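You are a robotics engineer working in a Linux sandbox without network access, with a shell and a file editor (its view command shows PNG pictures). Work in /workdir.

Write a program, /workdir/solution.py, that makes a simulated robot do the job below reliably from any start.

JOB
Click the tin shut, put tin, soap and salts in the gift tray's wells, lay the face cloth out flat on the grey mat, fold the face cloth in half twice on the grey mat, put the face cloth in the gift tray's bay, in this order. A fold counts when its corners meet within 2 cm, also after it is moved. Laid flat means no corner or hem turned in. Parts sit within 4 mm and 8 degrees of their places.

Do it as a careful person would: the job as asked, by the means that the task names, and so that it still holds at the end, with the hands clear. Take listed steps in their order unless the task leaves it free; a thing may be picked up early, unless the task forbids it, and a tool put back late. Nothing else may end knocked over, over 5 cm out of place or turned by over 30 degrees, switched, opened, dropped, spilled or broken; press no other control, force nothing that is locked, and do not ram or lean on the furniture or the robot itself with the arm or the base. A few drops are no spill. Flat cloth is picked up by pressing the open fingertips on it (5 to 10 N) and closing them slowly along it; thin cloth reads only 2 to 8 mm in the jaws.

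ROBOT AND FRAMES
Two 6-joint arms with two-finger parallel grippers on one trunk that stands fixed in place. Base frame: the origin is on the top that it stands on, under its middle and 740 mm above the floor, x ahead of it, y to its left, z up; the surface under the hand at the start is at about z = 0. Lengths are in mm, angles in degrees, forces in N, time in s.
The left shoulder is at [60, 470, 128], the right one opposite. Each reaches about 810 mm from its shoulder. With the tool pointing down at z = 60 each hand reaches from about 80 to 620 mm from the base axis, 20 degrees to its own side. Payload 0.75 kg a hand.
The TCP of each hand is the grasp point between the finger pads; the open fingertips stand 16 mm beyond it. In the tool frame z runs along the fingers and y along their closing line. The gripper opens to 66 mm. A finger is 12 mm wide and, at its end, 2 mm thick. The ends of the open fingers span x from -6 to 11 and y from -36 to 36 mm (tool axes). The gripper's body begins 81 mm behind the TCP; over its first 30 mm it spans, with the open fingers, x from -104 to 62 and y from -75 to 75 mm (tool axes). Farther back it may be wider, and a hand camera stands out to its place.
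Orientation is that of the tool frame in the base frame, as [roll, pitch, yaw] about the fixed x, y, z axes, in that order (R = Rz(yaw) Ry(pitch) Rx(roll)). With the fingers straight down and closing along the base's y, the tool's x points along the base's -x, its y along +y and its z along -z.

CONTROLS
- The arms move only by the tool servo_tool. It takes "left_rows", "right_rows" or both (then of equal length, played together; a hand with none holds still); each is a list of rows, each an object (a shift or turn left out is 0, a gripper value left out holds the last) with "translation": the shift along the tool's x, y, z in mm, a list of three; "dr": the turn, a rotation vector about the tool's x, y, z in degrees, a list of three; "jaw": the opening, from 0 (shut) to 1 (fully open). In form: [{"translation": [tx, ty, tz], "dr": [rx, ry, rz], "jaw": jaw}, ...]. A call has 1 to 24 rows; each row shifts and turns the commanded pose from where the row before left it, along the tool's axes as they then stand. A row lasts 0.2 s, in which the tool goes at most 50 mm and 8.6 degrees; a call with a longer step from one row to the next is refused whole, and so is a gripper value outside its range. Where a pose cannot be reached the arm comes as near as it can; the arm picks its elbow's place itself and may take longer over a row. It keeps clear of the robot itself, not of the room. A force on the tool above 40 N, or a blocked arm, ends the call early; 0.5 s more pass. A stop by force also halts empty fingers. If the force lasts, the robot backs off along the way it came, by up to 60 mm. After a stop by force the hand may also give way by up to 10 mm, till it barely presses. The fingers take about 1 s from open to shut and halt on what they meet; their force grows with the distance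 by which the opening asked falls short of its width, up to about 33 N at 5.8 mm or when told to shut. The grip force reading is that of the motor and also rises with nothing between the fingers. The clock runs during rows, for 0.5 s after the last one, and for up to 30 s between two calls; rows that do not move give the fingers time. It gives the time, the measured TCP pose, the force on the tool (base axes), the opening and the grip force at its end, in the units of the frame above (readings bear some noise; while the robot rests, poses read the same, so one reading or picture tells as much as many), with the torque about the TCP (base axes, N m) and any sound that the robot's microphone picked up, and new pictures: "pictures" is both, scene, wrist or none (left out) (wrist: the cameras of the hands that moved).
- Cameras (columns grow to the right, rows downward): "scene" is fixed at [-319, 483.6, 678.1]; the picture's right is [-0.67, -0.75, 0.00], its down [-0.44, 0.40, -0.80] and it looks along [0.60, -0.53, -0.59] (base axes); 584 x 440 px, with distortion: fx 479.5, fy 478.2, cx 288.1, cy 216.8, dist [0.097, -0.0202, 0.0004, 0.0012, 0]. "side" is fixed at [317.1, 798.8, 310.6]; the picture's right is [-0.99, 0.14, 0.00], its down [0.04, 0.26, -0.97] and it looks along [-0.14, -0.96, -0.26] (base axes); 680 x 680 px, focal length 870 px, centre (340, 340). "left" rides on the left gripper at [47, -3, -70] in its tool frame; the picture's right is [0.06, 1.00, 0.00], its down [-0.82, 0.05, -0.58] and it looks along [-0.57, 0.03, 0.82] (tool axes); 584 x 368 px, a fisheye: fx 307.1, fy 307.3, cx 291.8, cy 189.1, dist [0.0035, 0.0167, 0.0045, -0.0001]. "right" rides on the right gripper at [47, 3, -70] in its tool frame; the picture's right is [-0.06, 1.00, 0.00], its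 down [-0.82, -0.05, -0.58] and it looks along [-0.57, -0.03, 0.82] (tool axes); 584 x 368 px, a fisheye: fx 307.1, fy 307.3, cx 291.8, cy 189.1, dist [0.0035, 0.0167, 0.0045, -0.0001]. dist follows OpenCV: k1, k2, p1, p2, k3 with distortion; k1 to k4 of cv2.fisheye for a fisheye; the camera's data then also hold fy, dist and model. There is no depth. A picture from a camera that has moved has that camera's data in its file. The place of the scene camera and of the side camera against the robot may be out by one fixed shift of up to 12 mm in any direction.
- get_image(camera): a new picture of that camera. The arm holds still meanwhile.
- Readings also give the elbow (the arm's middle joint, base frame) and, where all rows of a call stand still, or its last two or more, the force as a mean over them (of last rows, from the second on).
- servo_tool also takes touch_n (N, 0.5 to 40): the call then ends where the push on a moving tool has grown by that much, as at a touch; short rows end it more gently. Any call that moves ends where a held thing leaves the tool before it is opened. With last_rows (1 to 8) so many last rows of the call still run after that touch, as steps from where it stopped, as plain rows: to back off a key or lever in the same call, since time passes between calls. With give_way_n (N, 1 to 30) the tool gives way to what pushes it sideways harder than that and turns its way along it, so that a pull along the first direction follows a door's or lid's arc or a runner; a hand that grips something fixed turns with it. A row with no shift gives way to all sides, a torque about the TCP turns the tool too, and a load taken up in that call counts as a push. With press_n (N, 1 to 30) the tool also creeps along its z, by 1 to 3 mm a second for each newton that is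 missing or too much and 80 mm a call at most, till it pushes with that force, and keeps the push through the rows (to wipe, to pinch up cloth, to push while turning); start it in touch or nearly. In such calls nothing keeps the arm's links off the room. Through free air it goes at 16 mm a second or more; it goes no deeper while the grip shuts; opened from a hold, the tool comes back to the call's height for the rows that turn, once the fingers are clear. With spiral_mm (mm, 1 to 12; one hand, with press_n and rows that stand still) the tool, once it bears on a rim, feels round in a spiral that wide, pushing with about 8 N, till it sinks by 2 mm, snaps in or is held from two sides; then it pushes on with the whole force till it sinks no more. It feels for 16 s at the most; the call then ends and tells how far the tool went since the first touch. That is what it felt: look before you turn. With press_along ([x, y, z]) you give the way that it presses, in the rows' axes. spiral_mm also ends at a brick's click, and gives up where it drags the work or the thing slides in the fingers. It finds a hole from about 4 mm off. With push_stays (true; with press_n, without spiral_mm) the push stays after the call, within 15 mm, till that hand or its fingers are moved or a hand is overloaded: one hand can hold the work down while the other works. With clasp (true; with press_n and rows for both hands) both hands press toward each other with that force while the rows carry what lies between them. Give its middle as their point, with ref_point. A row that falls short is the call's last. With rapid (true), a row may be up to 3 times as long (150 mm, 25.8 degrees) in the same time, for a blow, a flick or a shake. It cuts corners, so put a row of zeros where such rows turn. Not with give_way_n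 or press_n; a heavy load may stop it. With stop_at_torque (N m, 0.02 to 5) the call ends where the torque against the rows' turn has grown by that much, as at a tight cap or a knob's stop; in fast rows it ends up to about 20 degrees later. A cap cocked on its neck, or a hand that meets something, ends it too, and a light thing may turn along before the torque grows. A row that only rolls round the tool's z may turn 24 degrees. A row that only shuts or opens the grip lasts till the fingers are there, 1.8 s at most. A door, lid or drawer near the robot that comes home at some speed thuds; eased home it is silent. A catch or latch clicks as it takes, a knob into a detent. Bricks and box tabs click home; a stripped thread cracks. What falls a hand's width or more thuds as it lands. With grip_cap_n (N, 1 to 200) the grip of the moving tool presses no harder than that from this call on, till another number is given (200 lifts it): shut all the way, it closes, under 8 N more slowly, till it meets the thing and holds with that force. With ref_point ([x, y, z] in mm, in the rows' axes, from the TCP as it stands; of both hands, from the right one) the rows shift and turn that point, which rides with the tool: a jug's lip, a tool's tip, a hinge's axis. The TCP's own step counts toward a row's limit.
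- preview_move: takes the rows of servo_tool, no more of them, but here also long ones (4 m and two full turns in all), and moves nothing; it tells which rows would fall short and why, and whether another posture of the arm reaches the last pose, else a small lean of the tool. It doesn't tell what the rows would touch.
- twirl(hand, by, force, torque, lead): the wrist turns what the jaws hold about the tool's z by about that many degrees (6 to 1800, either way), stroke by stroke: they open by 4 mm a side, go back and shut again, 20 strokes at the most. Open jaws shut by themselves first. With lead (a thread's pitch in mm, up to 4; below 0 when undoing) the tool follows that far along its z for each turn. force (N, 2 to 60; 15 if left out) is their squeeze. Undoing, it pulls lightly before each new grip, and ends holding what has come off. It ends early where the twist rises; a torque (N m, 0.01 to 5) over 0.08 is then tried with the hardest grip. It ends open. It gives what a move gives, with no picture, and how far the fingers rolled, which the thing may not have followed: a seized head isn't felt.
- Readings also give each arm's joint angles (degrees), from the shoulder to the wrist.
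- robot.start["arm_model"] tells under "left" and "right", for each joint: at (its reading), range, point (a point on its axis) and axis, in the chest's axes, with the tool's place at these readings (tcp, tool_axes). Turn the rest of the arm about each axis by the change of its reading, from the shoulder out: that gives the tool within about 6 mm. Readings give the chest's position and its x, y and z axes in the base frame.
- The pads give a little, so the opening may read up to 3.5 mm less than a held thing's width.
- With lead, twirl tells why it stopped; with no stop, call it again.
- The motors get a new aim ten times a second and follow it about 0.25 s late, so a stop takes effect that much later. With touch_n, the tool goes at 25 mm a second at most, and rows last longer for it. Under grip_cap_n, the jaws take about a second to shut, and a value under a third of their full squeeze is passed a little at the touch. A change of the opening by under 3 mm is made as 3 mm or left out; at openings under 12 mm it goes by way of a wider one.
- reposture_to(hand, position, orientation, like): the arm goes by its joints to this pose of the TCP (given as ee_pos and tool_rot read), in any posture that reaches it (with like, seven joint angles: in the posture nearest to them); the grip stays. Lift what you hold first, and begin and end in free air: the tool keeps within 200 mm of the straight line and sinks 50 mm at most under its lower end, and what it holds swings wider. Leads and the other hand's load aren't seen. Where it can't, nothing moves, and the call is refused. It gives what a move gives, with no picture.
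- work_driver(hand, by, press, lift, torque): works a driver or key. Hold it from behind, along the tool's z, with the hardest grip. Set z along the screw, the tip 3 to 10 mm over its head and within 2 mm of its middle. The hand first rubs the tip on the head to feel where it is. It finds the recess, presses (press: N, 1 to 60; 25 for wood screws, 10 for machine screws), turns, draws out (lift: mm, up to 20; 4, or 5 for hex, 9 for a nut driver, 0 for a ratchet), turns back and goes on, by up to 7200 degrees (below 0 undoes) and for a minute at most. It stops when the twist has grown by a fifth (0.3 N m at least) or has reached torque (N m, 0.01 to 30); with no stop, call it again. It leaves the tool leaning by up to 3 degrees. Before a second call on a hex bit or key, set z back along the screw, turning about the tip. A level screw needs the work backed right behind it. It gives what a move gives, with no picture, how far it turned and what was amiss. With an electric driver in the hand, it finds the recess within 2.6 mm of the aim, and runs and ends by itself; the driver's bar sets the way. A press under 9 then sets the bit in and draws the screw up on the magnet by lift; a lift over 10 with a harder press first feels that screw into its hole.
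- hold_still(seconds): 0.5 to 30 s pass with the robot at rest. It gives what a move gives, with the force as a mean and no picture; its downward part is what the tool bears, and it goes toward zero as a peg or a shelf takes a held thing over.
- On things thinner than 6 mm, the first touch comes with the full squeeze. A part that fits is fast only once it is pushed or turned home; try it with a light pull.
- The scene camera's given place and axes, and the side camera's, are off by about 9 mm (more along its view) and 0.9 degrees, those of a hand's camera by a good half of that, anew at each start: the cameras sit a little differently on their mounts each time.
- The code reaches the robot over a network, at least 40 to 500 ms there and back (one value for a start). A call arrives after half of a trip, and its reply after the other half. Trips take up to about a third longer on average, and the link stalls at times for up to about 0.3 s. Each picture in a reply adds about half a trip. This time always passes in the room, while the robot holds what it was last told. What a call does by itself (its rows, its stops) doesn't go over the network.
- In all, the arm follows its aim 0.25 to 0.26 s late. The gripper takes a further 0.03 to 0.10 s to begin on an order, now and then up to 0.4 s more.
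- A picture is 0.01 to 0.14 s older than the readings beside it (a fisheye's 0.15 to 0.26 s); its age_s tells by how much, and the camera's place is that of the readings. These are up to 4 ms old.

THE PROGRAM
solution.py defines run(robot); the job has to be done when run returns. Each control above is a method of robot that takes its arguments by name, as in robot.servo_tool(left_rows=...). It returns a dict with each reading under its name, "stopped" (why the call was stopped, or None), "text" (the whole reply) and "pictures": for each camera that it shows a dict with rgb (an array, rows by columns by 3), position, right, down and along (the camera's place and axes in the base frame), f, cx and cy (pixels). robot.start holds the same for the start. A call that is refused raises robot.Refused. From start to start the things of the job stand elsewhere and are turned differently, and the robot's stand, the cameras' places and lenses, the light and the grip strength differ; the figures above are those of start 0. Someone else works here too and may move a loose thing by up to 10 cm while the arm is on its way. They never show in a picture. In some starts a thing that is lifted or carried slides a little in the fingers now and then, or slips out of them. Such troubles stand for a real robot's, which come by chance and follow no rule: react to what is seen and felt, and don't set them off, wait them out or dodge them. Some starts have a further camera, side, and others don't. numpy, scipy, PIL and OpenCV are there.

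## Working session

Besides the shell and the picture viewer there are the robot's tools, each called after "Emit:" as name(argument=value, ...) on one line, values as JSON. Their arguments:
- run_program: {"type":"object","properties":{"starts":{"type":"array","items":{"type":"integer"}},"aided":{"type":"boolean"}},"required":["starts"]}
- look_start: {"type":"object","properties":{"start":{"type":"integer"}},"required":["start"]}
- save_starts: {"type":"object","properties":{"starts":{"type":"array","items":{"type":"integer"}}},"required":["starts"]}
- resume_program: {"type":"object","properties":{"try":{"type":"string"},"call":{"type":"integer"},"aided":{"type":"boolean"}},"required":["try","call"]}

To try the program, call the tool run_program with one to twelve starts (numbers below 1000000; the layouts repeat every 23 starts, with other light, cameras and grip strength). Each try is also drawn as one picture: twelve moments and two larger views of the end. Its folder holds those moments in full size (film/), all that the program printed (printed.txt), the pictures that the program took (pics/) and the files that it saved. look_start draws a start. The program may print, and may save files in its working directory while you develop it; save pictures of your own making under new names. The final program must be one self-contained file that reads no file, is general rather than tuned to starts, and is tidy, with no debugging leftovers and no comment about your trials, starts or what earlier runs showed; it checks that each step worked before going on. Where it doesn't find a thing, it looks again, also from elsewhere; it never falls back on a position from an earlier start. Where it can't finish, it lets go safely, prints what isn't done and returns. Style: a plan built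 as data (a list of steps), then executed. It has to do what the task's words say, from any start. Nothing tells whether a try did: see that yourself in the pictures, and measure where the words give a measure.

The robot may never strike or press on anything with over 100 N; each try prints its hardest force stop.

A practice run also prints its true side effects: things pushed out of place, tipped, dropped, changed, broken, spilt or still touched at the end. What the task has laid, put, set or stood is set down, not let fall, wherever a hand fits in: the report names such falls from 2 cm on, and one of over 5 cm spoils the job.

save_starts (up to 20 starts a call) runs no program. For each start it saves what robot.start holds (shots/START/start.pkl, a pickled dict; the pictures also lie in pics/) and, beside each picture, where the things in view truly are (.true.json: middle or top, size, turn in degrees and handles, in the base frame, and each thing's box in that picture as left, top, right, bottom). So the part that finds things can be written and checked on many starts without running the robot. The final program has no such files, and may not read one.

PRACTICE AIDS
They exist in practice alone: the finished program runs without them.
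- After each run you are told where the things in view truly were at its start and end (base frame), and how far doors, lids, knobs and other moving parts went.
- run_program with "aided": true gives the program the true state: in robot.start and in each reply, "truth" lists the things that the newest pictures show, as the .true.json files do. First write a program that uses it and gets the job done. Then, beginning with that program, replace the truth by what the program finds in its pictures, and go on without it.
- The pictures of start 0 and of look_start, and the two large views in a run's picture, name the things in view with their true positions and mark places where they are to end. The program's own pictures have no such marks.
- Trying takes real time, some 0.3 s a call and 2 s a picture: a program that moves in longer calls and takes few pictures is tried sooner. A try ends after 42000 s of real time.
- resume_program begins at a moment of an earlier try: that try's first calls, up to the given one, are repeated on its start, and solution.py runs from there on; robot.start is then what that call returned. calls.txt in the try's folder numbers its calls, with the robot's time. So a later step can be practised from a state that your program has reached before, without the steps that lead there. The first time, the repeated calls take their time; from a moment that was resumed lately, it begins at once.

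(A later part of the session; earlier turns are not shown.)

```bash
cd /workdir && cat src/g_packer.py
```

```text
# ---------------------------------------------------------------- handling tin, lid, soap and salts

class Hold:
    """A part in the jaws: its frame in the tool's, and how the camera saw it when it was taken."""

    def __init__(self, part, local, seen):
        self.part, self.local, self.seen = part, local, seen

    def pose(self, foot, yaw):
        """The hand's pose that has the part's foot at this point."""
        pose = stance(foot, foot[2], yaw)
        pose[:3] += foot - (tool_frame(pose) @ self.local)[:3, 3]
        return pose


class Packer:
    """The left hand's work with the small parts."""

    VIEWS = ((270, 60, -5), (270, -60, -5), (330, 150, -15), (330, -130, -15), (400, 0, -25), (400, 120, -30))

    def __init__(self, world):
        self.world, self.rig, self.arm = world, world.rig, world.rig.left
        self.places = {}
        self.seated = set()

    # ------------------------------------------------------------ seeing

    def ground(self, point):
        """The height of what a part would stand on at a point; None far from the tray."""
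        local = carry(inverse(self.world.tray), raised(point, 0))
        if outside_box(local, (0, 0), TRAY_SIZE) > 0:
            return 0.0 if norm(local) < 350 and norm(point[:2]) > 65 else None
        return BAY_FLOOR if outside_box(local, BAY_CENTRE, BAY_SIZE) < 0 else TRAY_TOP

    def well(self, part):
        centre, depth = WELLS[part]
        return self.world.tray @ flat_frame(*centre, 0, TRAY_TOP - depth)

    def picture(self, hold=None, search=False):
        """The newest picture; the tray's place is brought up to date from it."""
        camera = self.world.camera(self.arm)
        places = dict(self.places)
        if hold:
            places[hold.part] = self.arm.true_tool() @ hold.local
        hidden = sum(cover(camera, carry(place, part.bulk)) for part, place in places.items()) > 0
        self.tray_seen = self.world.follow_tray(camera, hidden, search)
        self.places.update({part: self.well(part) for part in self.seated})
        return camera

    def spot(self, part, camera, hold=None, least=0.55):
        """Update a part's place from a picture if it shows better than `least`; its score then, else 0."""
        view = PartView(part, camera)
        if hold:
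            view.clear &= ~ndimage.binary_dilation(hold.part.colour(camera.rgb) > 0.3, iterations=3)
        place, score = view.near(self.places[part]) if part in self.places else (None, 0.0)
        if score < 0.8:
            place, score = max((place, score), view.search(self.ground), key=lambda fit: fit[1])
        print("   spot", part.name, "%.2f" % score, None if place is None else carry(inverse(self.world.tray), place[:3, 3]))  # DEBUG
        if score <= least:
            return 0.0
        self.places[part] = place
        return score

    def find(self, *parts):
        """Look over the tray, from further places if need be, till all these parts have shown well."""
        scores = dict.fromkeys(parts, 0.55)
        for distance, twist, tilt in self.VIEWS:
            if self.world.look(self.arm, carry(self.world.tray, raised(BAY_CENTRE, 0)), distance, twist, tilt):
                camera = self.picture(search=True)
                for part in {*self.places, *parts} - self.seated if self.tray_seen else ():
                    least = scores.get(part, 0.8)
                    scores[part] = self.spot(part, camera, least=min(least, 0.85)) or least
                if min(scores.values()) >= 0.8:
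                    return
        missing = [part.name for part in parts if scores[part] == 0.55]
        if missing:
            raise Trouble(" and ".join(missing) + " could not be found")

    def in_jaws(self, part, local):
        """Where the newest picture shows the held part in the tool's frame, or None."""
        camera = Camera(self.rig.reply["pictures"][self.arm.side])
        camera.place = self.arm.mount
        seen, score = PartView(part, camera).near(local, rises=True)
        print("   in jaws", "%.2f" % score, seen[:3, 3] - local[:3, 3], self.arm.gap)  # DEBUG
        return seen if score > 0.5 and self.arm.gap > part.width - 6 else None

    # ------------------------------------------------------------ planning

    def finger_room(self, part, pose, opening):
        """How far the opened fingers stay from the other parts and from the tray's walls."""
        fingers = pose[:2] + np.outer([-1, 1], across(heading(pose[3]))) * (opening / 2 + 3)
        room = [norm(fingers - place[:2, 3]).min() - other.radius - 6 - 0.3 * (place[2, 3] + other.height - pose[2])
                for other, place in self.places.items()
                if other is not part and place[2, 3] + other.height > pose[2] - 3
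                and norm(place[:2, 3] - pose[:2]) > 15]
        if pose[2] < TRAY_TOP + 1.5:
            local = carry(inverse(self.world.tray), raised(fingers, 0))
            walls = np.maximum(-outside_box(local, BAY_CENTRE, BAY_SIZE), outside_box(local, (0, 0), TRAY_SIZE))
            room.append(walls.min() - 7)
        return min(room + [10.0])

    def best_stance(self, part, place, opening, goal=None):
        """The hand's pose for a part at `place` that also suits `goal`; a round part is not turned on the way."""
        goal = place if goal is None else goal
        spin = 0 if part.round else wrap(bearing(goal[:, 1]) - bearing(place[:, 1]), 180)
        over_walls = np.clip(TRAY_TOP + 2 - place[2, 3], part.grip_height, max(part.height - 8, part.grip_height))
        choices = []
        for more in range(0, 360, 15 if part.round else 180):
            yaw = self.arm.facing(place[:2, 3], bearing(place[:, 1]) + more)
            for height in {part.grip_height, over_walls}:
                first, last = (stance(spot[:2, 3], spot[2, 3] + height, yaw + turned)
                               for spot, turned in ((place, 0), (goal, spin)))
                room = min(self.finger_room(part, first, opening), self.finger_room(part, last, part.width + 12))
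                choices.append((abs(yaw + spin / 2 - self.arm.outward(first)) / 60 + height / 4 - room, first, last))
        for _, first, last in sorted(choices, key=lambda choice: choice[0]):
            if self.world.can_stand(self.arm, first, 20) and self.world.can_stand(self.arm, last, 20):
                return first
        if goal is place:
            raise Trouble(part.name + " is out of reach")
        return self.best_stance(part, place, opening)

    def route(self, hold, start, end):
        """A path of poses that keeps the held part and the fingers clear of the other parts."""
        foot = min((tool_frame(pose) @ hold.local)[2, 3] for pose in (start, end))
        tall = [(other, place) for other, place in self.places.items() if place[2, 3] + other.height > foot - 4]
        reach = max(hold.part.radius, hold.part.width / 2 + 12) + 5
        for side in sorted(range(-120, 121, 20), key=abs):
            middle = shifted((start + end) / 2, across(unit(end[:2] - start[:2])) * side)
            if self.world.can_stand(self.arm, middle) and all(
                    distance_to_leg(place[:2, 3], a[:2], b[:2]) > other.radius + reach
                    for other, place in tall for a, b in ((start, middle), (middle, end))):
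                return [start, middle, end]
        rise = max([place[2, 3] + other.height + 8 - foot for other, place in tall] + [0])
        return [shifted(start, up=rise), shifted(end, up=rise), end]

    def free_spot(self, part):
        """The place in the bay that is farthest from its walls and from the other parts."""
        def room(place):
            walls = -outside_box(carry(inverse(self.world.tray), place[:3, 3]), BAY_CENTRE, BAY_SIZE)
            return min([walls] + [norm(other[:2, 3] - place[:2, 3]) - 30
                                  for key, other in self.places.items() if key is not part])
        return max((self.world.tray @ flat_frame(BAY_CENTRE[0] + x, BAY_CENTRE[1] + y, 0, BAY_FLOOR)
                    for x in range(-50, 51, 25) for y in range(-50, 51, 25)), key=room)

    # ------------------------------------------------------------ acting

    def rise(self, jaw=None):
        pose = self.arm.goal
        self.rig.go(self.arm, shifted(pose, up=max(95 - pose[2], 30)), speed=120, jaw=jaw)

    def pick(self, part, goal=None):
        """Take a part after two close looks at it; None if it is not where it was or is not held."""
        arm, opening = self.arm, min(part.width + 20, FULL_GAP)
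        grasp = self.best_stance(part, self.places[part], opening, goal)
        top = self.places[part][2, 3] + part.height
        hover = shifted(grasp, heading(grasp[3]) * (-35 if part is SALTS else 0), max(85, top + 25) - grasp[2])
        self.world.travel(arm, hover, height=95, jaw=FULL_GAP, rest=2, pictures="wrist")
        for close in (False, True):
            before = self.places[part]
            if not self.spot(part, self.picture()) or norm((self.places[part] - before)[:2, 3]) > (4 if close else 15):
                self.rise()
                return None
            place = self.places[part]
            grasp[:2] = place[:2, 3]
            if not part.round:
                grasp[3] += wrap(bearing(place[:, 1]) - grasp[3], 180)
            if not close:
                self.rig.go(arm, shifted(grasp, up=top + 9 - grasp[2]), speed=90, rest=2, pictures="wrist")
        self.rig.lower(arm, grasp, (10, 4.5, 0), jaw=opening)
        self.rig.stay([arm], 3, jaw=0, pictures="wrist")
        local = inverse(arm.true_tool()) @ flat_frame(*place[:2, 3], arm.pose()[3] + 90, place[2, 3])
        local[1, 3] = 0
        seen = self.in_jaws(part, local)
        if seen is None:
            self.let_go(part)
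            return None
        del self.places[part]
        return Hold(part, seen if norm((seen - local)[:3, 3]) > 6 else local, seen)

    def let_go(self, part):
        self.rig.stay([self.arm], jaw=min(part.width + 12, FULL_GAP))
        self.rise()

    def bring(self, hold, place, rim, aside=0.0):
        """Carry the held part over `place`, or `aside` of it, a little above `rim`; False if it is lost."""
        arm, part, now = self.arm, hold.part, self.arm.goal
        yaw = now[3] + (0 if part.round else wrap(bearing(place[:, 1]) - now[3], 180))
        seated = hold.pose(place[:3, 3], yaw)
        if not self.world.can_stand(arm, seated) or self.finger_room(part, seated, part.width + 12) < 0:
            yaw = self.best_stance(part, place, part.width + 12)[3]
        point = place[:2, 3] + heading(yaw) * aside
        tops = [other[2, 3] + key.height - 6 for key, other in self.places.items()
                if aside and norm(other[:2, 3] - point) < key.radius + part.radius + 15]
        end = hold.pose(raised(point, max(rim, TRAY_TOP, *tops) + 14), yaw)
        start = shifted(now, up=max(end[2] - now[2], 0))
        return self.rig.go(arm, start, *self.route(hold, start, end), speed=90, rest=2, pictures="wrist")

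    def slide(self, hold):
        """Allow for what the part has slid in the jaws; how far it slid, or None if it is gone."""
        seen = self.in_jaws(hold.part, hold.seen) if self.arm.side in self.rig.reply["pictures"] else None
        if seen is None:
            return None
        slid = (seen - hold.seen)[:3, 3] * [1, 0, 1]
        if norm(slid) > 1.2:
            hold.local, hold.seen = frame(slid) @ hold.local, seen
        return norm(slid)

    def feel_in(self, hold, place, rim):
        """Lower the part into a seat, circling lightly on its rim; True if it got down to `place`."""
        arm = self.arm
        yaw = arm.goal[3] + (0 if hold.part.round else wrap(bearing(place[:, 1]) - arm.goal[3], 180))
        mouth, depth = hold.pose(raised(place[:2, 3], rim), yaw), rim - place[2, 3]
        circles = [shifted(mouth, heading(45 * k) * (1.2 + 0.11 * k), -2 - 0.09 * k) for k in range(16)]
        if not (self.rig.lower(arm, mouth, (9.5, 5.5, 2)) and self.rig.play(
                {arm: [mouth] + [shifted(mouth, up=-2)] * 2 + circles + [shifted(mouth, up=-5)] * 3})):
            return False
        print("   felt", arm.pose() - mouth, arm.force)  # DEBUG
        if arm.pose()[2] > mouth[2] - 2.2:
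            return False
        mouth[:2] = (mouth[:2] + arm.pose()[:2]) / 2
        self.rig.lower(arm, mouth, (-depth,))
        print("   down", arm.pose() - mouth, arm.force)  # DEBUG
        return arm.pose()[2] < mouth[2] - depth + 2.5

    def set_down(self, hold):
        """Put the held part back on the bay's floor."""
        place = self.free_spot(hold.part)
        if self.bring(hold, place, TRAY_TOP) and self.slide(hold) is not None:
            self.rig.lower(self.arm, hold.pose(place[:3, 3], self.arm.goal[3]), (6, -1))
        self.places[hold.part] = place
        self.let_go(hold.part)

    def seat(self, part):
        """The frame that a part is to get to, and the height of the rim round it."""
        if part is LID:
            tin = self.places[TIN]
            return tin @ frame([0, 0, TIN.height - 6.5]), tin[2, 3] + TIN.height
        return self.well(part), TRAY_TOP

    def deliver(self, part):
        """Carry a part into its seat, which is looked at once more on the way, and let it go."""
        hold = self.pick(part, self.seat(part)[0])
        if hold is None:
            return False
        touched = False
        for _ in range(4):
            place, rim = self.seat(part)
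            self.bring(hold, place, rim, 40 if part is LID else 0)
            slid = self.slide(hold)
            if slid is None:
                self.rise(jaw=FULL_GAP)
                return False
            camera = self.picture(hold, search=True)
            if not (self.spot(TIN, camera, hold) if part is LID else self.tray_seen) or (touched and slid > 2.5):
                break
            if norm((self.seat(part)[0] - place)[:2, 3]) > 10:
                continue
            place, rim = self.seat(part)
            if part is LID and not (self.bring(hold, place, rim) and self.slide(hold) is not None):
                continue
            if self.feel_in(hold, place, rim):
                self.let_go(part)
                if part is not LID:
                    self.places[part] = place
                return True
            touched = True
        self.set_down(hold)
        return False

    # ------------------------------------------------------------ the steps

    def press_lid(self):
        """Press the lid home with shut fingers, harder till it snaps."""
        arm, place = self.arm, self.places[SHUT_TIN]
        touch = stance(place[:2, 3], place[2, 3] + SHUT_TIN.height + 2, arm.goal[3])
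        self.world.travel(arm, shifted(touch, up=25), jaw=0, rest=4)
        self.rig.lower(arm, touch, (8, 2))
        snaps = self.rig.snaps
        for force in (14, 30):
            if self.rig.snaps == snaps:
                self.rig.stay([arm], 12, press_n=force)
        self.rise()

    def shut_tin(self):
        self.find(TIN, LID, SOAP, SALTS)
        for _ in range(5):
            snaps = self.rig.snaps
            if self.deliver(LID):
                self.places[SHUT_TIN] = self.places.pop(TIN)
                if self.rig.snaps == snaps:
                    self.press_lid()
                if self.rig.snaps > snaps:
                    return
                self.places[TIN] = self.places.pop(SHUT_TIN)
                self.places[LID] = self.places[TIN] @ frame([0, 0, TIN.height - 4])
                hold = self.pick(LID)
                if hold:
                    self.set_down(hold)
            self.find(TIN, LID)
        raise Trouble("the tin did not click shut")

    def sits_in_well(self, part):
        """Whether a close look shows the part down in its well."""
        for _ in range(2):
            pose = self.best_stance(part, self.well(part), 0)
            self.world.travel(self.arm, stance(pose[:2] - heading(pose[3]) * 30, 100, pose[3]), height=100,
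                              jaw=FULL_GAP, rest=2, pictures="wrist")
            before = self.world.tray
            camera = self.picture(search=True)
            if norm((self.world.tray - before)[:2, 3]) < 10:
                break
        place, score = PartView(part.sunk(WELLS[part][1]), camera).near(self.well(part), rises=True)
        off = inverse(self.well(part)) @ place
        print("!  sits", part.name, "%.2f" % score, off[:3, 3], "%.1f" % bearing(off[:, 0]))  # DEBUG
        return score > 0.55 and norm(off[:2, 3]) < 5 and off[2, 3] < 0.65 * WELLS[part][1]

    def find_tray(self):
        for distance, twist, tilt in self.VIEWS:
            if self.world.look(self.arm, self.world.tray[:2, 3], distance + 40, twist, tilt):
                self.picture(search=True)
                if self.tray_seen:
                    return
        raise Trouble("the gift tray could not be found")

    def wall_grip(self, shift):
        """A pose astride the bay's wall, as nearly in line with the tray's middle and the shift as may be."""
        tray, half = self.world.tray, np.array(TRAY_SIZE) / 2 - 3
        spots = [((side * half[0], y), 90) for side in (-1, 1) for y in range(-115, 11, 25)]
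        spots += [((x, -half[1]), 0) for x in range(-75, 76, 25)]
        spots = [(carry(tray, raised(local, 0))[:2], bearing(tray[:, 0]) + yaw) for local, yaw in spots]
        for point, yaw in sorted(spots, key=lambda spot: abs((spot[0] - tray[:2, 3]) @ across(shift))):
            pose = stance(point, BAY_FLOOR + 7, self.arm.facing(point, yaw, 180))
            if all(self.world.can_stand(self.arm, shifted(pose, share * shift), 30) for share in (0, 1)):
                return pose
        raise Trouble("the gift tray's wall is out of reach")

    def slide_tray(self, point):
        """Slide the tray by its wall till its middle is at that point."""
        for _ in range(4):
            self.find_tray()
            shift = point - self.world.tray[:2, 3]
            print("!  tray off", shift, "%.1f" % bearing(self.world.tray[:, 0]))  # DEBUG
            if norm(shift) < 8:
                return
            pose = self.wall_grip(shift)
            self.world.travel(self.arm, shifted(pose, up=45), jaw=26, rest=3)
            if self.rig.lower(self.arm, pose, (18, 0)):
                self.rig.stay([self.arm], 3, jaw=0)
                if self.arm.gap > 2 and self.rig.go(self.arm, shifted(pose, shift), speed=50):
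                    self.world.places[TRAY] = frame(raised(shift, 0)) @ self.world.tray
                self.rig.stay([self.arm], 2, jaw=24)
            self.rise()
        raise Trouble("the gift tray would not slide")

    def fill_well(self, part):
        for attempt in range(6):
            if attempt or part not in self.places:
                self.find(part)
            over_well = norm((self.places[part] - self.well(part))[:2, 3]) < 8
            if over_well and self.sits_in_well(part) or self.deliver(part) and self.sits_in_well(part):
                self.seated.add(part)
                return
            print("! again", part.name)  # DEBUG
        raise Trouble(part.name + " did not go into the well")
```

```bash
cd /workdir && cat src/h_hands.py
```

```text
# ---------------------------------------------------------------- cloth moves

class Hem:
    """One hand's part in a fold. It takes the hem `inset` from a corner, one finger beyond the hem, and turns it
    over till that corner lies `bias` off the lying one. Both come with their neighbours along their hems."""

    DEPTH, GAP, DRAG, RISE, LEAN, OPEN = 46.0, 60.0, 25.0, 85.0, 45, 40.0
    CURL, EDGE, SKIM = {1: 19.5, 2: 1.0}, {1: 3.0, 2: 15.0}, 3.0

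    def __init__(self, arm, corners, lying, inset, layers, bias=(0.0, 0.0), twist=0.0, length=CLOTH_SIDE):
        self.arm, self.inset, self.layers, self.bias, self.length = arm, inset, layers, bias, length
        self.corner, self.along = corners[0], unit(corners[1] - corners[0])
        self.lying, self.lying_along = lying[0], unit(lying[1] - lying[0])
        self.side = np.sign(across(self.along) @ (self.lying - self.corner))
        self.way = across(self.along) * self.side
        self.twist = twist + wrap(bearing(self.lying_along) - bearing(self.along))
        self.tilt = self.end_tilt = self.lean = 0.0
        self.taut = None

    def upright(self):
        point = self.corner + self.along * self.inset + self.way * (self.DEPTH - self.GAP / 2)
        yaw = bearing(self.along if self.layers == 1 else -self.along)
        return stance(point, 0, self.arm.facing(point, yaw), self.along * self.tilt)

    def grip(self, height=0.0):
        """The pose for the pinch, leaning so that one finger meets the cloth as the other meets the mat."""
        back = -self.along * height * math.tan(math.radians(self.tilt))
        return swung(shifted(self.upright(), back, height), self.way * (2 + 2.5 * self.layers))

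    def drawn(self, draw):
        return shifted(self.upright(), -self.way * draw, LAYER * self.layers + 6)

    def end(self):
        """Where to let go. The flap in the jaws is what the taut cloth lacks of its length, and it uncurls."""
        flap = self.length - (self.lying - self.taut[:2]) @ self.way + self.CURL[self.layers]
        along = heading(bearing(self.along) + self.twist)
        point = self.lying + self.bias + along * self.inset - across(along) * self.side * flap
        height = LAYER * (self.layers + 1) + self.OPEN / 2 * math.sin(math.radians(self.lean))
        return stance(point, height, self.taut[3] + self.twist, along * self.end_tilt)

    def arc(self, tenths):
        """Poses along the way over, on which the fingers come to lean so that the flap falls forward."""
        end = self.end()
        return [swung(shifted(self.taut + (end - self.taut) * (1 - math.cos(angle)) / 2, up=self.RISE * math.sin(angle)),
                      -self.way * self.lean * np.clip(angle - math.pi / 2, 0, 1))
                for angle in np.multiply(tenths, math.pi / 10)]

    def release(self):
        """The poses by which the open fingers draw out from under the flap."""
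        end = self.arc([10])[0]
        out = end - np.r_[50 * tool_frame(end)[:3, 2], 0, 0, 0]
        return [out, swung(shifted(out, up=30), self.way * self.lean)]

    def wipe(self):
        """The poses by which shut fingertips sweep over the flap, just above it, to push out what stands in a ridge."""
        along, end = heading(bearing(self.along) + self.twist), self.end()
        point = self.lying + self.bias + along * 25
        return [np.r_[point - across(along) * self.side * back, 2 * LAYER * self.layers + up, end[3:]]
                for back, up in ((85, 35), (85, self.SKIM + 5), (80, self.SKIM), (10, self.SKIM), (10, 40))]

    def trial(self, changes):
        other = copy.copy(self)
        vars(other).update(changes)
        return other

    def first_poses(self, draw):
        return [shifted(self.drawn(draw), up=35), self.drawn(draw), self.grip(), self.grip(60)]

    def last_poses(self, draw):
        trial = self.trial({"taut": self.drawn(draw), "lying": self.lying - self.way * (draw + self.DRAG)})
        return trial.release() + trial.arc((10, 9, 8, 6, 4, 2)) + trial.wipe()[::3] * (self.layers > 1)


class Hands:
    """The ways of looking at, sliding, pinching and laying cloth."""

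    VIEWS = ((470, 150, -20), (520, -150, -20), (520, 90, -20), (540, -90, -20), (540, 0, -20))

    def __init__(self, world):
        self.world, self.rig = world, world.rig
        self.left, self.right = world.arms

    def glance(self, arm, point, distance, twist, tilt, height):
        """The cloth in two pictures from one pose, the fingers open and shut, each filling in the other."""
        self.world.park(self.left if arm is self.right else self.right)
        camera = self.world.look(arm, point, distance, twist, tilt, 25)
        if camera is None:
            return None
        self.rig.stay([arm], 6, jaw=0, pictures="wrist")
        shut = self.world.camera(arm)
        darker = cv2.GaussianBlur(brightness(camera.rgb) - brightness(shut.rgb), (0, 0), 1.5) > 30
        hidden = ndimage.binary_dilation(ndimage.binary_opening(darker, iterations=2), iterations=4)
        shut.rgb = np.where(hidden[..., None], camera.rgb, shut.rgb)
        return ClothView(shut, height)

    def view(self, arm, point, height=CLOTH_HEIGHT, scale=1.0):
        """The most complete view that can be had of the cloth near a point; None if it does not show."""
        best = None
        for distance, twist, tilt in self.VIEWS:
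            view = self.glance(arm, point, distance * scale, twist, tilt, height)
            if view is None or view.area < 3000:
                if best is None and view is not None:
                    return None
                continue
            print("   view", view.middle, "area %.2f" % (view.area / CLOTH_SIDE ** 2), "open %.2f" % view.open.mean())  # DEBUG
            best = view if best is None or view.open.mean() > best.open.mean() else best
            if view.whole:
                break
            point = view.middle
        return best

    def fits(self, arm, pose):
        return self.world.headroom(pose) > 6 and self.world.can_stand(arm, pose, 20)

    def leaned(self, arm, pose, axis=None, most=45):
        """The pose with the least added lean that suits the arm, along `axis` if given; None if there is none."""
        ways = [heading(arm.outward(pose) + more) for more in (0, 45, -45, 90, -90, 135, -135, 180)]
        for lean in range(0, most + 1, 3):
            for way in (ways if axis is None else [axis, -axis])[:None if lean else 1]:
                candidate = pose + np.r_[0, 0, 0, 0, way * lean]
                if self.fits(arm, candidate):
                    return candidate
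        return None

    def reach(self, arm, pose, axis=None):
        found = self.leaned(arm, pose, axis)
        if found is None:
            print("! unreachable", arm.side, pose)  # DEBUG
            raise Trouble("the face cloth is out of the " + arm.side + " hand's reach")
        return found

    def come_down(self, poses, gap, height):
        """Bring the fingertips from above to `height` over their poses."""
        if len(poses) == 1:
            self.world.park(self.left if self.right in poses else self.right)
        return all(self.world.travel(arm, self.reach(arm, shifted(pose, up=60)), jaw=gap, rest=0)
                   for arm, pose in sorted(poses.items(), key=lambda item: item[0] is self.left)) and all(
            self.rig.move({arm: [shifted(pose, up=up)] for arm, pose in poses.items()}, speed=70, rest=0)
            for up in (height + 8, height))

    def rise(self, arms, jaw=None):
        self.rig.move({arm: [self.leaned(arm, shifted(arm.goal, up=50)) if self.fits(arm, arm.goal)
                             else shifted(arm.goal, up=50)] for arm in arms}, speed=120, rest=0, jaw=jaw)

    def slide(self, strokes, force=4.0, height=9):
        """Press shut fingertips on the cloth and draw it along; `strokes` gives each arm's line of points."""
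        for apart in (8, 16, 24, 32):
            paths = {}
            for arm, points in strokes.items():
                side = 1 if arm is self.right else -1
                poses = [stance(point, 0, 90 * side, (-6, apart * side)) if len(strokes) > 1
                         else stance(point, 0, arm.outward(np.mean(points, 0))) for point in points]
                paths[arm] = np.array([self.reach(arm, pose) for pose in poses])
            if len(paths) == 1 or min(room_between(*poses) for poses in zip(*paths.values())) > 15:
                break
        else:
            raise Trouble("the hands have no room side by side")
        if self.come_down({arm: path[0] for arm, path in paths.items()}, 0, height):
            run = np.r_[0, np.cumsum(np.max([norm(np.diff(path[:, :2], axis=0)) for path in paths.values()], 0) + 1)]
            marks = np.r_[np.linspace(0, run[-1], int(np.clip(run[-1] / 18, 3, 16)) + 1)[1:], run[-1]]
            self.rig.play({arm: [None] * 7 + [shifted(np.array([np.interp(mark, run, values) for values in path.T]),
                                                      up=height) for mark in marks]
                           for arm, path in paths.items()}, press_n=force)
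        self.rise(strokes)

    def pinch(self, grips, height, force, gap):
        """Press the open fingertips down from `height` over their poses and close them slowly."""
        down = np.mean([-tool_frame(pose)[2, :3] for pose in grips.values()], 0)
        if all(self.rig.move({arm: [shifted(pose, up=up)] for arm, pose in grips.items()}, speed=70, rest=0)
               for up in (height + 9, height)):
            for still in (7, 3, 3):
                if self.rig.stay(grips, still + 4, press_n=force, press_along=unit(down).tolist(),
                                 jaw={arm: min(arm.gap, gap) * np.r_[np.ones(still), 2 / 3, 1 / 3, 0] for arm in grips}):
                    break
        if not self.holds(grips):
            raise Trouble("the face cloth was not caught")

    def holds(self, arms):
        return all(2.5 < arm.gap < 30 and arm.grip > 2 for arm in arms)

    def carry(self, paths, speed, **options):
        if not (self.rig.move(paths, speed=speed, **options) and self.holds(paths)):
            raise Trouble("the face cloth slipped from the fingers")

    def suit(self, hems, options, poses):
        """Give each hem one of the earliest options whose poses suit its arm and keep the hands apart."""
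        fitting = []
        for hem in hems:
            trials = ((rank, option, poses(hem.trial(option))) for rank, option in enumerate(options))
            fitting.append(list(islice((trial for trial in trials if all(self.fits(hem.arm, pose) for pose in trial[2])), 6)))
        for choice in sorted(product(*fitting), key=lambda choice: sum(rank ** 2 for rank, _, _ in choice)):
            if len(hems) == 1 or min(map(room_between, choice[0][2], choice[1][2])) > 35:
                for hem, (_, option, _) in zip(hems, choice):
                    vars(hem).update(option)
                return True
        return False

    def lay_out_moves(self, hems, draw):
        """Tilt the hands as little, and lean them at the end as far, as may be; the draw, cut short if need be."""
        starts = [{"tilt": tilt} for tilt in sorted(range(-36, 37, 4), key=abs)]
        ends = [{"lean": lean, "end_tilt": tilt}
                for lean in range(Hem.LEAN, -1, -5) for tilt in sorted(range(-24, 25, 4), key=abs)]
        for draw in np.r_[np.arange(draw, 10, -12), 10]:
            if (self.suit(hems, starts, lambda hem: hem.first_poses(draw))
                    and self.suit(hems, ends, lambda hem: hem.last_poses(draw))):
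                return draw
        raise Trouble("there is no room to fold the face cloth")

    def close_view(self, arm, height):
        """The cloth in the newest picture, from close by; what is dark beyond and between the fingertips is shadow."""
        camera = self.world.camera(arm)
        tips = camera.pixels(carry(arm.true_tool(), TIP + np.outer([-1, 1], [0, arm.gap / 2, 0])))
        rows, columns = np.indices(camera.rgb.shape[:2])
        between = np.abs(columns - tips[:, 0].mean()) < np.ptp(tips[:, 0]) / 2 - 15
        return ClothView(camera, height, between | (rows < tips[:, 1].min() - 20))

    def sight_corner(self, hem, corner, legs):
        found = self.close_view(hem.arm, Hem.EDGE[hem.layers]).corner_near(corner, legs)
        print("!  corner", None if found is None else (found - corner).round(1))  # DEBUG
        return found

    def turn_over(self, hems, draw):
        """Pinch the hems, draw the cloth taut, carry them over onto the lying corners and let the flaps fall."""
        rig, arms, thickness = self.rig, [hem.arm for hem in hems], LAYER * hems[0].layers
        draw = self.lay_out_moves(hems, draw)
        print("!  plan", round(draw), [(h.tilt, h.lean, h.end_tilt) for h in hems], uv(self, hems[0].way, hems[0].lying))  # DEBUG
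        if self.left not in arms:
            self.world.park(self.left)
        for hem in hems[::-1]:
            self.world.travel(hem.arm, hem.grip(60), jaw=Hem.GAP, rest=0)
        rig.move({hem.arm: [hem.grip(45)] for hem in hems}, speed=70, rest=2, pictures="wrist")
        for hem in hems:
            hem.corner = self.sight_corner(hem, hem.corner, (hem.along * 90, hem.way * 60))
            if hem.corner is None:
                raise Trouble("the face cloth is not where it was")
        self.pinch({hem.arm: hem.grip() for hem in hems}, thickness + 3, 6, Hem.GAP)
        print("!  took", [arm.gap for arm in arms], [(hem.arm.pose() - hem.grip())[:3].round() for hem in hems], uv(self, hems[0].way, hems[0].lying))  # DEBUG
        for hem in hems:
            hem.inset = (hem.arm.pose()[:2] - hem.corner) @ hem.along
        self.carry({hem.arm: [hem.drawn(3), hem.drawn(draw)] for hem in hems}, 70)
        for hem in hems:
            hem.taut = np.r_[hem.arm.pose()[:3], hem.arm.goal[3:]]
            hem.lying = hem.lying - hem.way * (draw + Hem.DRAG)
        print("!  taut", [hem.taut[:3].round(1) for hem in hems], uv(self, hems[0].way, hems[0].lying))  # DEBUG
        self.carry({hem.arm: hem.arc(range(1, 6)) for hem in hems}, 90, rest=2, pictures="wrist")
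        for hem in hems:
            seen = self.sight_corner(hem, hem.lying, (hem.lying_along * 90, -hem.way * 70))
            hem.lying = hem.lying if seen is None else seen
        print("!  apex", ["%.1f" % (hem.length - (hem.lying - hem.taut[:2]) @ hem.way) for hem in hems], uv(self, hems[0].way, hems[0].lying))  # DEBUG
        self.carry({hem.arm: hem.arc(range(6, 10)) for hem in hems}, 80, rest=0)
        self.carry({hem.arm: hem.arc([10]) for hem in hems}, 60)
        print("!  down", [(arm.pose() - arm.goal)[:3].round() for arm in arms], uv(self, hems[0].way, hems[0].lying))  # DEBUG
        rig.stay(arms, 3, jaw=Hem.OPEN)
        print("!  open", uv(self, hems[0].way, hems[0].lying))  # DEBUG
        rig.move({hem.arm: hem.release() for hem in hems}, speed=70, rest=2, pictures="wrist")
        print("!  done", uv(self, hems[0].way, hems[0].lying), tell(self, hems[0].way))  # DEBUG

    def wipe(self, hem):
        poses = hem.wipe()
        self.rig.go(hem.arm, *poses[:2], speed=80, jaw=0)
        self.rig.go(hem.arm, *poses[2:4], speed=50)
        self.rig.go(hem.arm, poses[4], speed=80, rest=4, jaw=FULL_GAP, pictures="wrist")
        print("!  wiped", uv(self, hem.way, hem.lying), tell(self, hem.way))  # DEBUG
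```

```bash
cd /workdir && cat src/i_folder.py src/z_plan.py; cat dev/e19.py dev/build.sh dev/tell.py dev/snap.py
```

```text
# ---------------------------------------------------------------- laying out, folding and packing the cloth

class Folder:
    """The steps with the face cloth."""

    SKEW, FOLDED_X = 8.0, 150.0
    INSET, SIDES = 52, (0, 1)

    def __init__(self, world, packer):
        self.world, self.packer, self.hands = world, packer, Hands(world)
        self.left, self.right = world.arms
        self.tray_home = self.goal = self.view = None

    # ------------------------------------------------------------ room on the mat

    def tray_edge(self):
        """How far to the right the tray reaches."""
        return carry(self.world.tray, raised(box_corners((0, 0), TRAY_SIZE), 0))[:, 1].min()

    def make_room(self):
        """Choose the cloth's place on the mat, and slide the tray off it if need be."""
        mat, slack = self.world.mat[:2, 3], (np.array(MAT_SIZE) - CLOTH_SIDE) / 2 - 14
        beside = self.tray_edge() - CLOTH_SIDE / 2 - 18
        self.goal = np.clip([215, beside if -186 < beside < -150 else -150], mat - slack, mat + slack)
        lack = self.goal[1] - beside
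        if lack > 3:
            self.tray_home = self.world.tray[:2, 3] if self.tray_home is None else self.tray_home
            self.packer.slide_tray(self.world.tray[:2, 3] + [0, lack + 25])

    def put_tray_back(self):
        if self.tray_home is not None:
            self.packer.slide_tray(self.tray_home)

    # ------------------------------------------------------------ seeing

    def find(self, point=None, height=CLOTH_HEIGHT, scale=1.0):
        """Look at the cloth where it is expected, else all over the table."""
        spots = [(self.right, self.goal + offset) for offset in ([80, -280], [0, 0], [220, -100], [120, -450])]
        spots += [(self.left, self.world.tray[:2, 3]), (self.left, np.array([400.0, 150.0]))]
        for arm, spot in ([] if point is None else [(self.right, point)]) + spots:
            self.view = self.hands.view(arm, spot, height, scale)
            if self.view is not None:
                return self.view
            scale = 1.0
        raise Trouble("the face cloth could not be found")

    def lies_flat(self):
        sheet = Sheet(self.view.outline)
        print("!  sheet %.2f" % (self.view.area / CLOTH_SIDE ** 2), sheet.sides.round(), "%.1f" % sheet.misfit, self.view.whole, tell(self))  # DEBUG
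        return self.view.whole and sheet.misfit < 13 and np.abs(sheet.sides - CLOTH_SIDE).max() < 12

    def overhang(self, sheet):
        return outside_box(carry(inverse(self.world.mat), raised(sheet.corners, 0)), (0, 0), MAT_SIZE).max()

    # ------------------------------------------------------------ laying out

    def draw_out(self):
        """Draw the heap by its best corner to the far left of the mat."""
        end = np.array([425.0, min(max(self.goal[1] + 115, -25), self.tray_edge() - 30)])
        corners = [corner for corner in self.view.corners() if corner.flaw < 6]
        print("   corners", [(c.point.round(), round(c.inward), round(float(c.flaw), 1)) for c in corners])  # DEBUG
        if corners:
            start = min(corners, key=lambda corner: corner.flaw + norm(corner.point - end) / 40).inside(22)
        else:
            start = self.view.front(unit(end - self.view.middle), 18)
        self.hands.slide({self.right: (start, end)})
        self.find(end + unit(start - end) * 150)

    def near_hem(self):
        """Two neighbouring corners, left and right, by which both hands can draw the cloth to its place."""
        corners = [corner for corner in self.view.corners() if corner.flaw < 6]
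        print("   corners", [(c.point.round(), round(c.inward), round(float(c.flaw), 1)) for c in corners])  # DEBUG
        pairs = [(a, b) for a in corners for b in corners
                 if 200 < norm(a.point - b.point) < 295 and abs(wrap(bearing(a.point - b.point) - 90)) < 60
                 and (self.view.middle - a.point) @ across(b.point - a.point) > 0
                 and self.hands.leaned(self.left, stance(a.inside(24), 0, -90), most=30) is not None]
        return min(pairs, default=None,
                   key=lambda pair: pair[0].flaw + pair[1].flaw + abs(bearing(pair[0].point - pair[1].point) - 90) / 3)

    def spread(self, hem):
        """Draw the hem taut and square to the mat, then toward the robot."""
        starts = [corner.inside(24) for corner in hem]
        ends = np.array([102.0, self.goal[1]]) + [[0, 133], [0, -128]]
        x = max(min(start[0] for start in starts) - 10, ends[0][0])
        self.hands.slide({arm: (start, np.array([x, end[1]]), end)
                          for arm, start, end in zip((self.left, self.right), starts, ends)})
        self.find(self.goal)

    def free_run(self, start, way, most):
        """How far a fingertip can draw the cloth that way before it nears the tray, the robot or the wall."""
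        for length in range(0, int(most), 10):
            point = start + way * (length + 10)
            if (point[0] > 530 and way[0] > 0 or point[0] < (110 if point[1] > -130 else 40) and way[0] < 0
                    or point[1] > self.goal[1] + 115 and way[1] > 0 or point[1] < -580 and way[1] < 0
                    or not 175 < norm(point - self.right.base) < 660):
                return length
        return most

    def draw(self, way, length):
        start = self.view.front(way, 18)
        shift = way * self.free_run(start, way, length)
        print("!  draw", start.round(), shift.round())  # DEBUG
        self.hands.slide({self.right: (start, start + shift)})
        self.find(self.view.middle + shift)

    def unroll(self):
        """Draw the cloth away from what is turned under, which rolls out behind it."""
        square = self.view.full_square()
        rim = np.vstack([line_edge(a, b, 10)[:, :2] for a, b in zip(square, np.roll(square, -1, 0))] + [square])
        lack = np.maximum(outside_polygon(rim, self.view.outline), 0.1)
        way = -unit(lack ** 2 @ (rim - square.mean(0)))
        length = 2 * lack.max() + 90
        short = length - self.free_run(self.view.front(way, 18), way, length)
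        if short > 30:
            self.draw(-way, short)
        self.draw(way, length)

    def lay_flat(self):
        self.find()
        self.draw_out()
        self.smooth()

    def smooth(self):
        spread = False
        for attempt in range(8):
            if self.lies_flat():
                sheet = Sheet(self.view.outline)
                shift, askew = self.goal - sheet.middle, abs(bearing(sheet.ahead))
                print("!  place", shift.round(), round(askew), round(self.overhang(sheet)))  # DEBUG
                if askew < 11 and np.all(np.abs(shift) < [32, 22]) and self.overhang(sheet) < 2 * attempt + 2:
                    return
                if askew < 7:
                    self.draw(unit(shift), norm(shift) + 8)
                elif shift[0] < -45 and self.near_hem():
                    self.spread((sheet.corner(2), sheet.corner(3)))
                else:
                    shift += [90, 0]
                    self.draw(unit(shift), norm(shift))
            elif self.near_hem() and not spread:
                self.spread(self.near_hem())
                spread = True
            else:
                self.unroll()
        raise Trouble("the face cloth would not lie flat")

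    # ------------------------------------------------------------ folding

    def fold_once(self):
        """Turn the far hem over toward the robot, askew by what the second fold will take back."""
        sheet = Sheet(self.view.outline)
        far_right, far_left, near_left, near_right = sheet.corners
        side = unit(near_left - near_right)
        way, twist = across(side), -math.degrees(2 * self.SKEW / CLOTH_SIDE)
        hems = [Hem(self.left, (far_left, far_right), (near_left, near_right), 25, 1, (side - way) * self.SKEW, twist),
                Hem(self.right, (far_right, far_left), (near_right, near_left), 25, 1, (side + way) * self.SKEW, twist)]
        self.hands.turn_over(hems, self.FOLDED_X - min(near_left[0], near_right[0]) - Hem.DRAG)
        self.find(hems[0].lying - side * 140 - way * 70, 2 * LAYER - 3, 0.8)
        strip = Sheet(self.view.outline)
        print("!  strip", strip.sides.round(), "%.1f" % strip.misfit)  # DEBUG
        if strip.misfit > 14 or strip.size[0] > 160 or not 265 < strip.size[1] < 300:
            raise Trouble("the first fold's corners do not meet")

    def fold_twice(self):
        """Turn the strip's right end over onto its left end."""
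        strip = Sheet(self.view.outline)
        far_right, far_left, near_left, near_right = strip.corners
        hem = Hem(self.right, (near_right, far_right), (near_left, far_left), self.INSET, 2, -6.5 * strip.ahead, length=strip.size[1])
        self.hands.turn_over([hem], min(near_left[1] + 70 - self.tray_edge(), near_right[1] + 335, 50))
        self.hands.wipe(hem)
        self.find(hem.lying + (hem.along - hem.way) * 70, 3 * LAYER, 0.65)
        square = Sheet(self.view.outline)
        print("!  square", square.sides.round(), "%.1f" % square.misfit)  # DEBUG
        if square.misfit > 16 or square.size.max() > 165:
            raise Trouble("the second fold's corners do not meet")

    # ------------------------------------------------------------ packing

    def corner_grip(self, square):
        """A pose that pinches an open edge beside the four corners, and the way from there into the cloth."""
        corner, arm = square.corners[2], self.left
        legs = unit(square.corners[[1, 3]] - corner)
        for tilt, side, flip in product(sorted(range(-28, 29, 4), key=abs), self.SIDES, (0, 180)):
            along, inward = legs[side], legs[1 - side]
            point = corner + along * 31 + inward * 19
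            pose = swung(stance(point, 0, arm.facing(point, bearing(along) + flip), along * tilt), inward * 13)
            if all(self.hands.fits(arm, shifted(pose, up=up)) for up in (0, 60)):
                return pose, inward
        raise Trouble("the folded face cloth is out of reach")

    def way_into_bay(self, grip, diagonal, middle):
        """The easiest path that lays the hanging cloth along a diagonal of the bay; `middle` is from the grip."""
        hands, tray, choices = self.hands, self.world.tray, []
        for quarter in range(4):
            spin = bearing(tray[:, 0]) + 45 + 90 * quarter - bearing(diagonal)
            turned = turn([0, 0, spin])[:2, :2]
            point = carry(tray, raised(BAY_CENTRE, 0))[:2] - turned @ middle
            end = stance(point, BAY_FLOOR + 13, self.left.facing(point, grip[3] + spin), turned @ grip[4:])
            path = [hands.leaned(self.left, shifted(end, turned @ diagonal * run, rise), most=21)
                    for run, rise in ((165, 210), (165, 165), (150, 125), (100, 75), (50, 33), (16, 10), (0, 0))]
            if all(pose is not None for pose in path):
                choices.append((abs(end[3] - grip[3]) + 8 * norm(np.array(path)[:, 4:] - end[4:]).max(), path))
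        if not choices:
            raise Trouble("the bay is out of reach")
        return min(choices, key=lambda choice: choice[0])[1]

    def pack(self):
        """Take the folded cloth by its four corners, so that they stay together, and lay it in the bay."""
        hands, arm, square = self.hands, self.left, Sheet(self.view.outline)
        self.packer.find_tray()
        corner, diagonal = square.corners[2], unit(square.middle - square.corners[2])
        grip, inward = self.corner_grip(square)
        path = self.way_into_bay(grip, diagonal, square.middle - grip[:2] - inward * 15)
        self.world.park(self.right)
        self.world.travel(arm, shifted(grip, up=60), jaw=FULL_GAP, rest=2, pictures="wrist")
        seen = hands.close_view(arm, 2.5 * LAYER).corner_near(corner, unit(square.corners[[1, 3]] - corner) * 70)
        print("!  stack", grip.round(), None if seen is None else (seen - corner).round(1), uv(self, across(square.ahead), seen))  # DEBUG
        if seen is None:
            raise Trouble("the folded face cloth is not where it was")
        grip = shifted(grip, seen - corner)
        hands.pinch({arm: grip}, 14, 6, FULL_GAP)
        print("!  took", arm.gap, (arm.pose() - grip)[:3].round(), tell(self))  # DEBUG
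        hands.carry({arm: [hands.reach(arm, shifted(grip, diagonal * run, rise))
                           for run, rise in ((3, 45), (25, 110), (70, 180), (90, 225))]}, 90)
        print("!  hang", arm.gap, tell(self))  # DEBUG
        self.world.travel(arm, path[0], height=225, speed=120)
        hands.carry({arm: path[1:]}, 90)
        print("!  laid", arm.gap, tell(self))  # DEBUG
        hands.rig.stay([arm], 5, jaw=FULL_GAP)
        hands.rise([arm])
        self.view = hands.view(arm, carry(self.world.tray, raised(BAY_CENTRE, 0))[:2], BAY_FLOOR + 3 * LAYER, 0.65)
        print("!  bay", tell(self, unit(turn([0, 0, path[-1][3] - grip[3]])[:2, :2] @ across(square.ahead))), Sheet(self.view.outline).sides.round(), "%.1f" % Sheet(self.view.outline).misfit, (carry(inverse(self.world.tray), raised(self.view.middle, 0))[:2] - BAY_CENTRE).round())  # DEBUG


# ---------------------------------------------------------------- the plan

Step = namedtuple("Step", "name action mend", defaults=[None])
MOST_MENDS = 4


def plan(world):
    """The steps in their order. After a trouble, a step's `mend` tells which action to go on from."""
    packer = Packer(world)
    folder = Folder(world, packer)
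    return [
        Step("find the gift tray and the grey mat", world.survey),
        Step("click the tin shut", packer.shut_tin),
        Step("put the tin in its well", partial(packer.fill_well, SHUT_TIN)),
        Step("put the soap in its well", partial(packer.fill_well, SOAP)),
        Step("put the salts in their well", partial(packer.fill_well, SALTS)),
        Step("make room on the mat", folder.make_room),
        Step("lay the face cloth out flat", folder.lay_flat),
        Step("fold the face cloth in half", folder.fold_once),
        Step("fold the face cloth in half again", folder.fold_twice),
        Step("put the face cloth in the bay", folder.pack),
        Step("have the gift tray where it stood", folder.put_tray_back),
    ]


def clear_hands(world):
    """Set down whatever is held, let go, and take both hands up and away."""
    rig = world.rig
    for arm in world.arms:
        if arm.gap > 2 and arm.grip > 2:
            rig.go(arm, shifted(arm.goal, up=min(8 - arm.goal[2], 0)), touch_n=12)
            rig.stay([arm], 3, jaw=min(arm.gap + 30, FULL_GAP))
        if arm.goal[2] < 90:
            rig.go(arm, world.within_reach(arm, shifted(arm.goal, up=95 - arm.goal[2])), speed=100)
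    for arm in world.arms[::-1]:
        world.travel(arm, world.rest_pose(arm))


def run(robot):
    world = World(Rig(robot))
    steps = plan(world)
    index = mends = 0
    while index < len(steps):
        step = steps[index]
        try:
            step.action()
            index += 1
        except (Trouble, robot.Refused) as trouble:
            print("! could not " + step.name + ":", trouble)
            clear_hands(world)
            if step.mend is None or mends == MOST_MENDS:
                print("! not done:", "; ".join(step.name for step in steps[index:]))
                return
    clear_hands(world)

def run(robot):
    W=World(Rig(robot)); steps=plan(W); n=variant(); F=steps[6].action.__self__
    Folder.INSET=(50,56)[n//2%2]; Folder.SIDES=((0,),(1,))[n%2]
    print('! V',n,Folder.INSET,'bd'[n%2])
    for k,step in enumerate(steps):
        try:
            if k>5: snap(F,str(k))
            print('! step',step.name,'%.0f'%W.rig.reply['time_s']) if step.name[:3] in('lay','hav') else 0; step.action()
        except Trouble as e:
            print('! trouble',e)
            if 'meet' not in str(e): break
    clear_hands(W)
ECHO=0
#!/bin/bash
# usage: build.sh [experiment file]   (with logging wrapper)
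cd /workdir
if [ -n "$1" ]; then cat src/[a-y]_*.py dev/cals.py "$@" dev/logwrap.py > solution.py; else cat src/[a-z]_*.py dev/logwrap.py > solution.py; fi
python3 -c "import ast;ast.parse(open('solution.py').read())"

def corners_now(rig,cam='side'):
    r=rig.robot
    o=r.get_image(camera=cam if cam in r.start['pictures'] else 'scene'); t=truth(o,'face cloth')
    if t is None: t=truth(r.get_image(camera='scene'),'face cloth')
    return t
def tell(F,way=None):
    t=corners_now(F.world.rig)
    if t is None: return 'unseen'
    C=np.array(t['own_corners']); print('   cloth',C.astype(int).tolist(),t['lies_open'],t['top_z'])
    D=norm(C[:,None,:2]-C[None,:,:2]); o=t['lies_open']
    if D.max()<120:
        a=np.array([0,1.]) if way is None else way; Q=(C[:,:2]-C[:,:2].mean(0))@np.array([a,-across(a)]).T
        return '<4:%.0f al%s ac%s z%s top%.0f>'%(D.max(),Q[:,0].round().astype(int),Q[:,1].round().astype(int),C[:,2].astype(int),t['top_z'])
    if max(D[1,2],D[0,3])<60: return '<2: %s %s>'%((C[2]-C[1]).astype(int),(C[3]-C[0]).astype(int))
    return '<%.2f %s>'%(o,norm(C-np.roll(C,-1,0)).round().astype(int))

def snap(F,tag):
    import pickle
    W,P=F.world,F.packer; names={TRAY:'TRAY',MAT:'MAT',LID:'LID',TIN:'TIN',SHUT_TIN:'SHUT_TIN',SOAP:'SOAP',SALTS:'SALTS'}
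    pickle.dump(dict(n=W.rig.robot.n,arms=[a.__dict__ for a in W.arms],W={names[k]:v for k,v in W.places.items()},P={names[k]:v for k,v in P.places.items()},
        seated=[names[k] for k in P.seated],F={k:v for k,v in F.__dict__.items() if v is None or isinstance(v,(np.ndarray,float,int))},
        view=None if F.view is None else {k:v for k,v in F.view.__dict__.items() if k!='camera'}),open('snap_%s.pkl'%tag,'wb'))
    print('   snap',tag,W.rig.robot.n)
def restore(robot,run,s,tag):
    import pickle
    d=pickle.load(open('/workdir/runs/%03d_start%d/snap_%s.pkl'%(run,s,tag),'rb')); rig=Rig.__new__(Rig); rig.robot,rig.reply,rig.snaps=robot,robot.start,0
    rig.left,rig.right=Arm.__new__(Arm),Arm.__new__(Arm)
    for a,x in zip((rig.left,rig.right),d['arms']): a.__dict__=x; a.update(robot.start)
    W=World(rig); g=globals(); W.places={g[k]:v for k,v in d['W'].items()}; P=Packer(W); P.places={g[k]:v for k,v in d['P'].items()}; P.seated={g[k] for k in d['seated']}
    F=Folder(W,P); F.__dict__.update(d['F'])
    if d['view']: F.view=ClothView.__new__(ClothView); F.view.__dict__=d['view']
    return F
```

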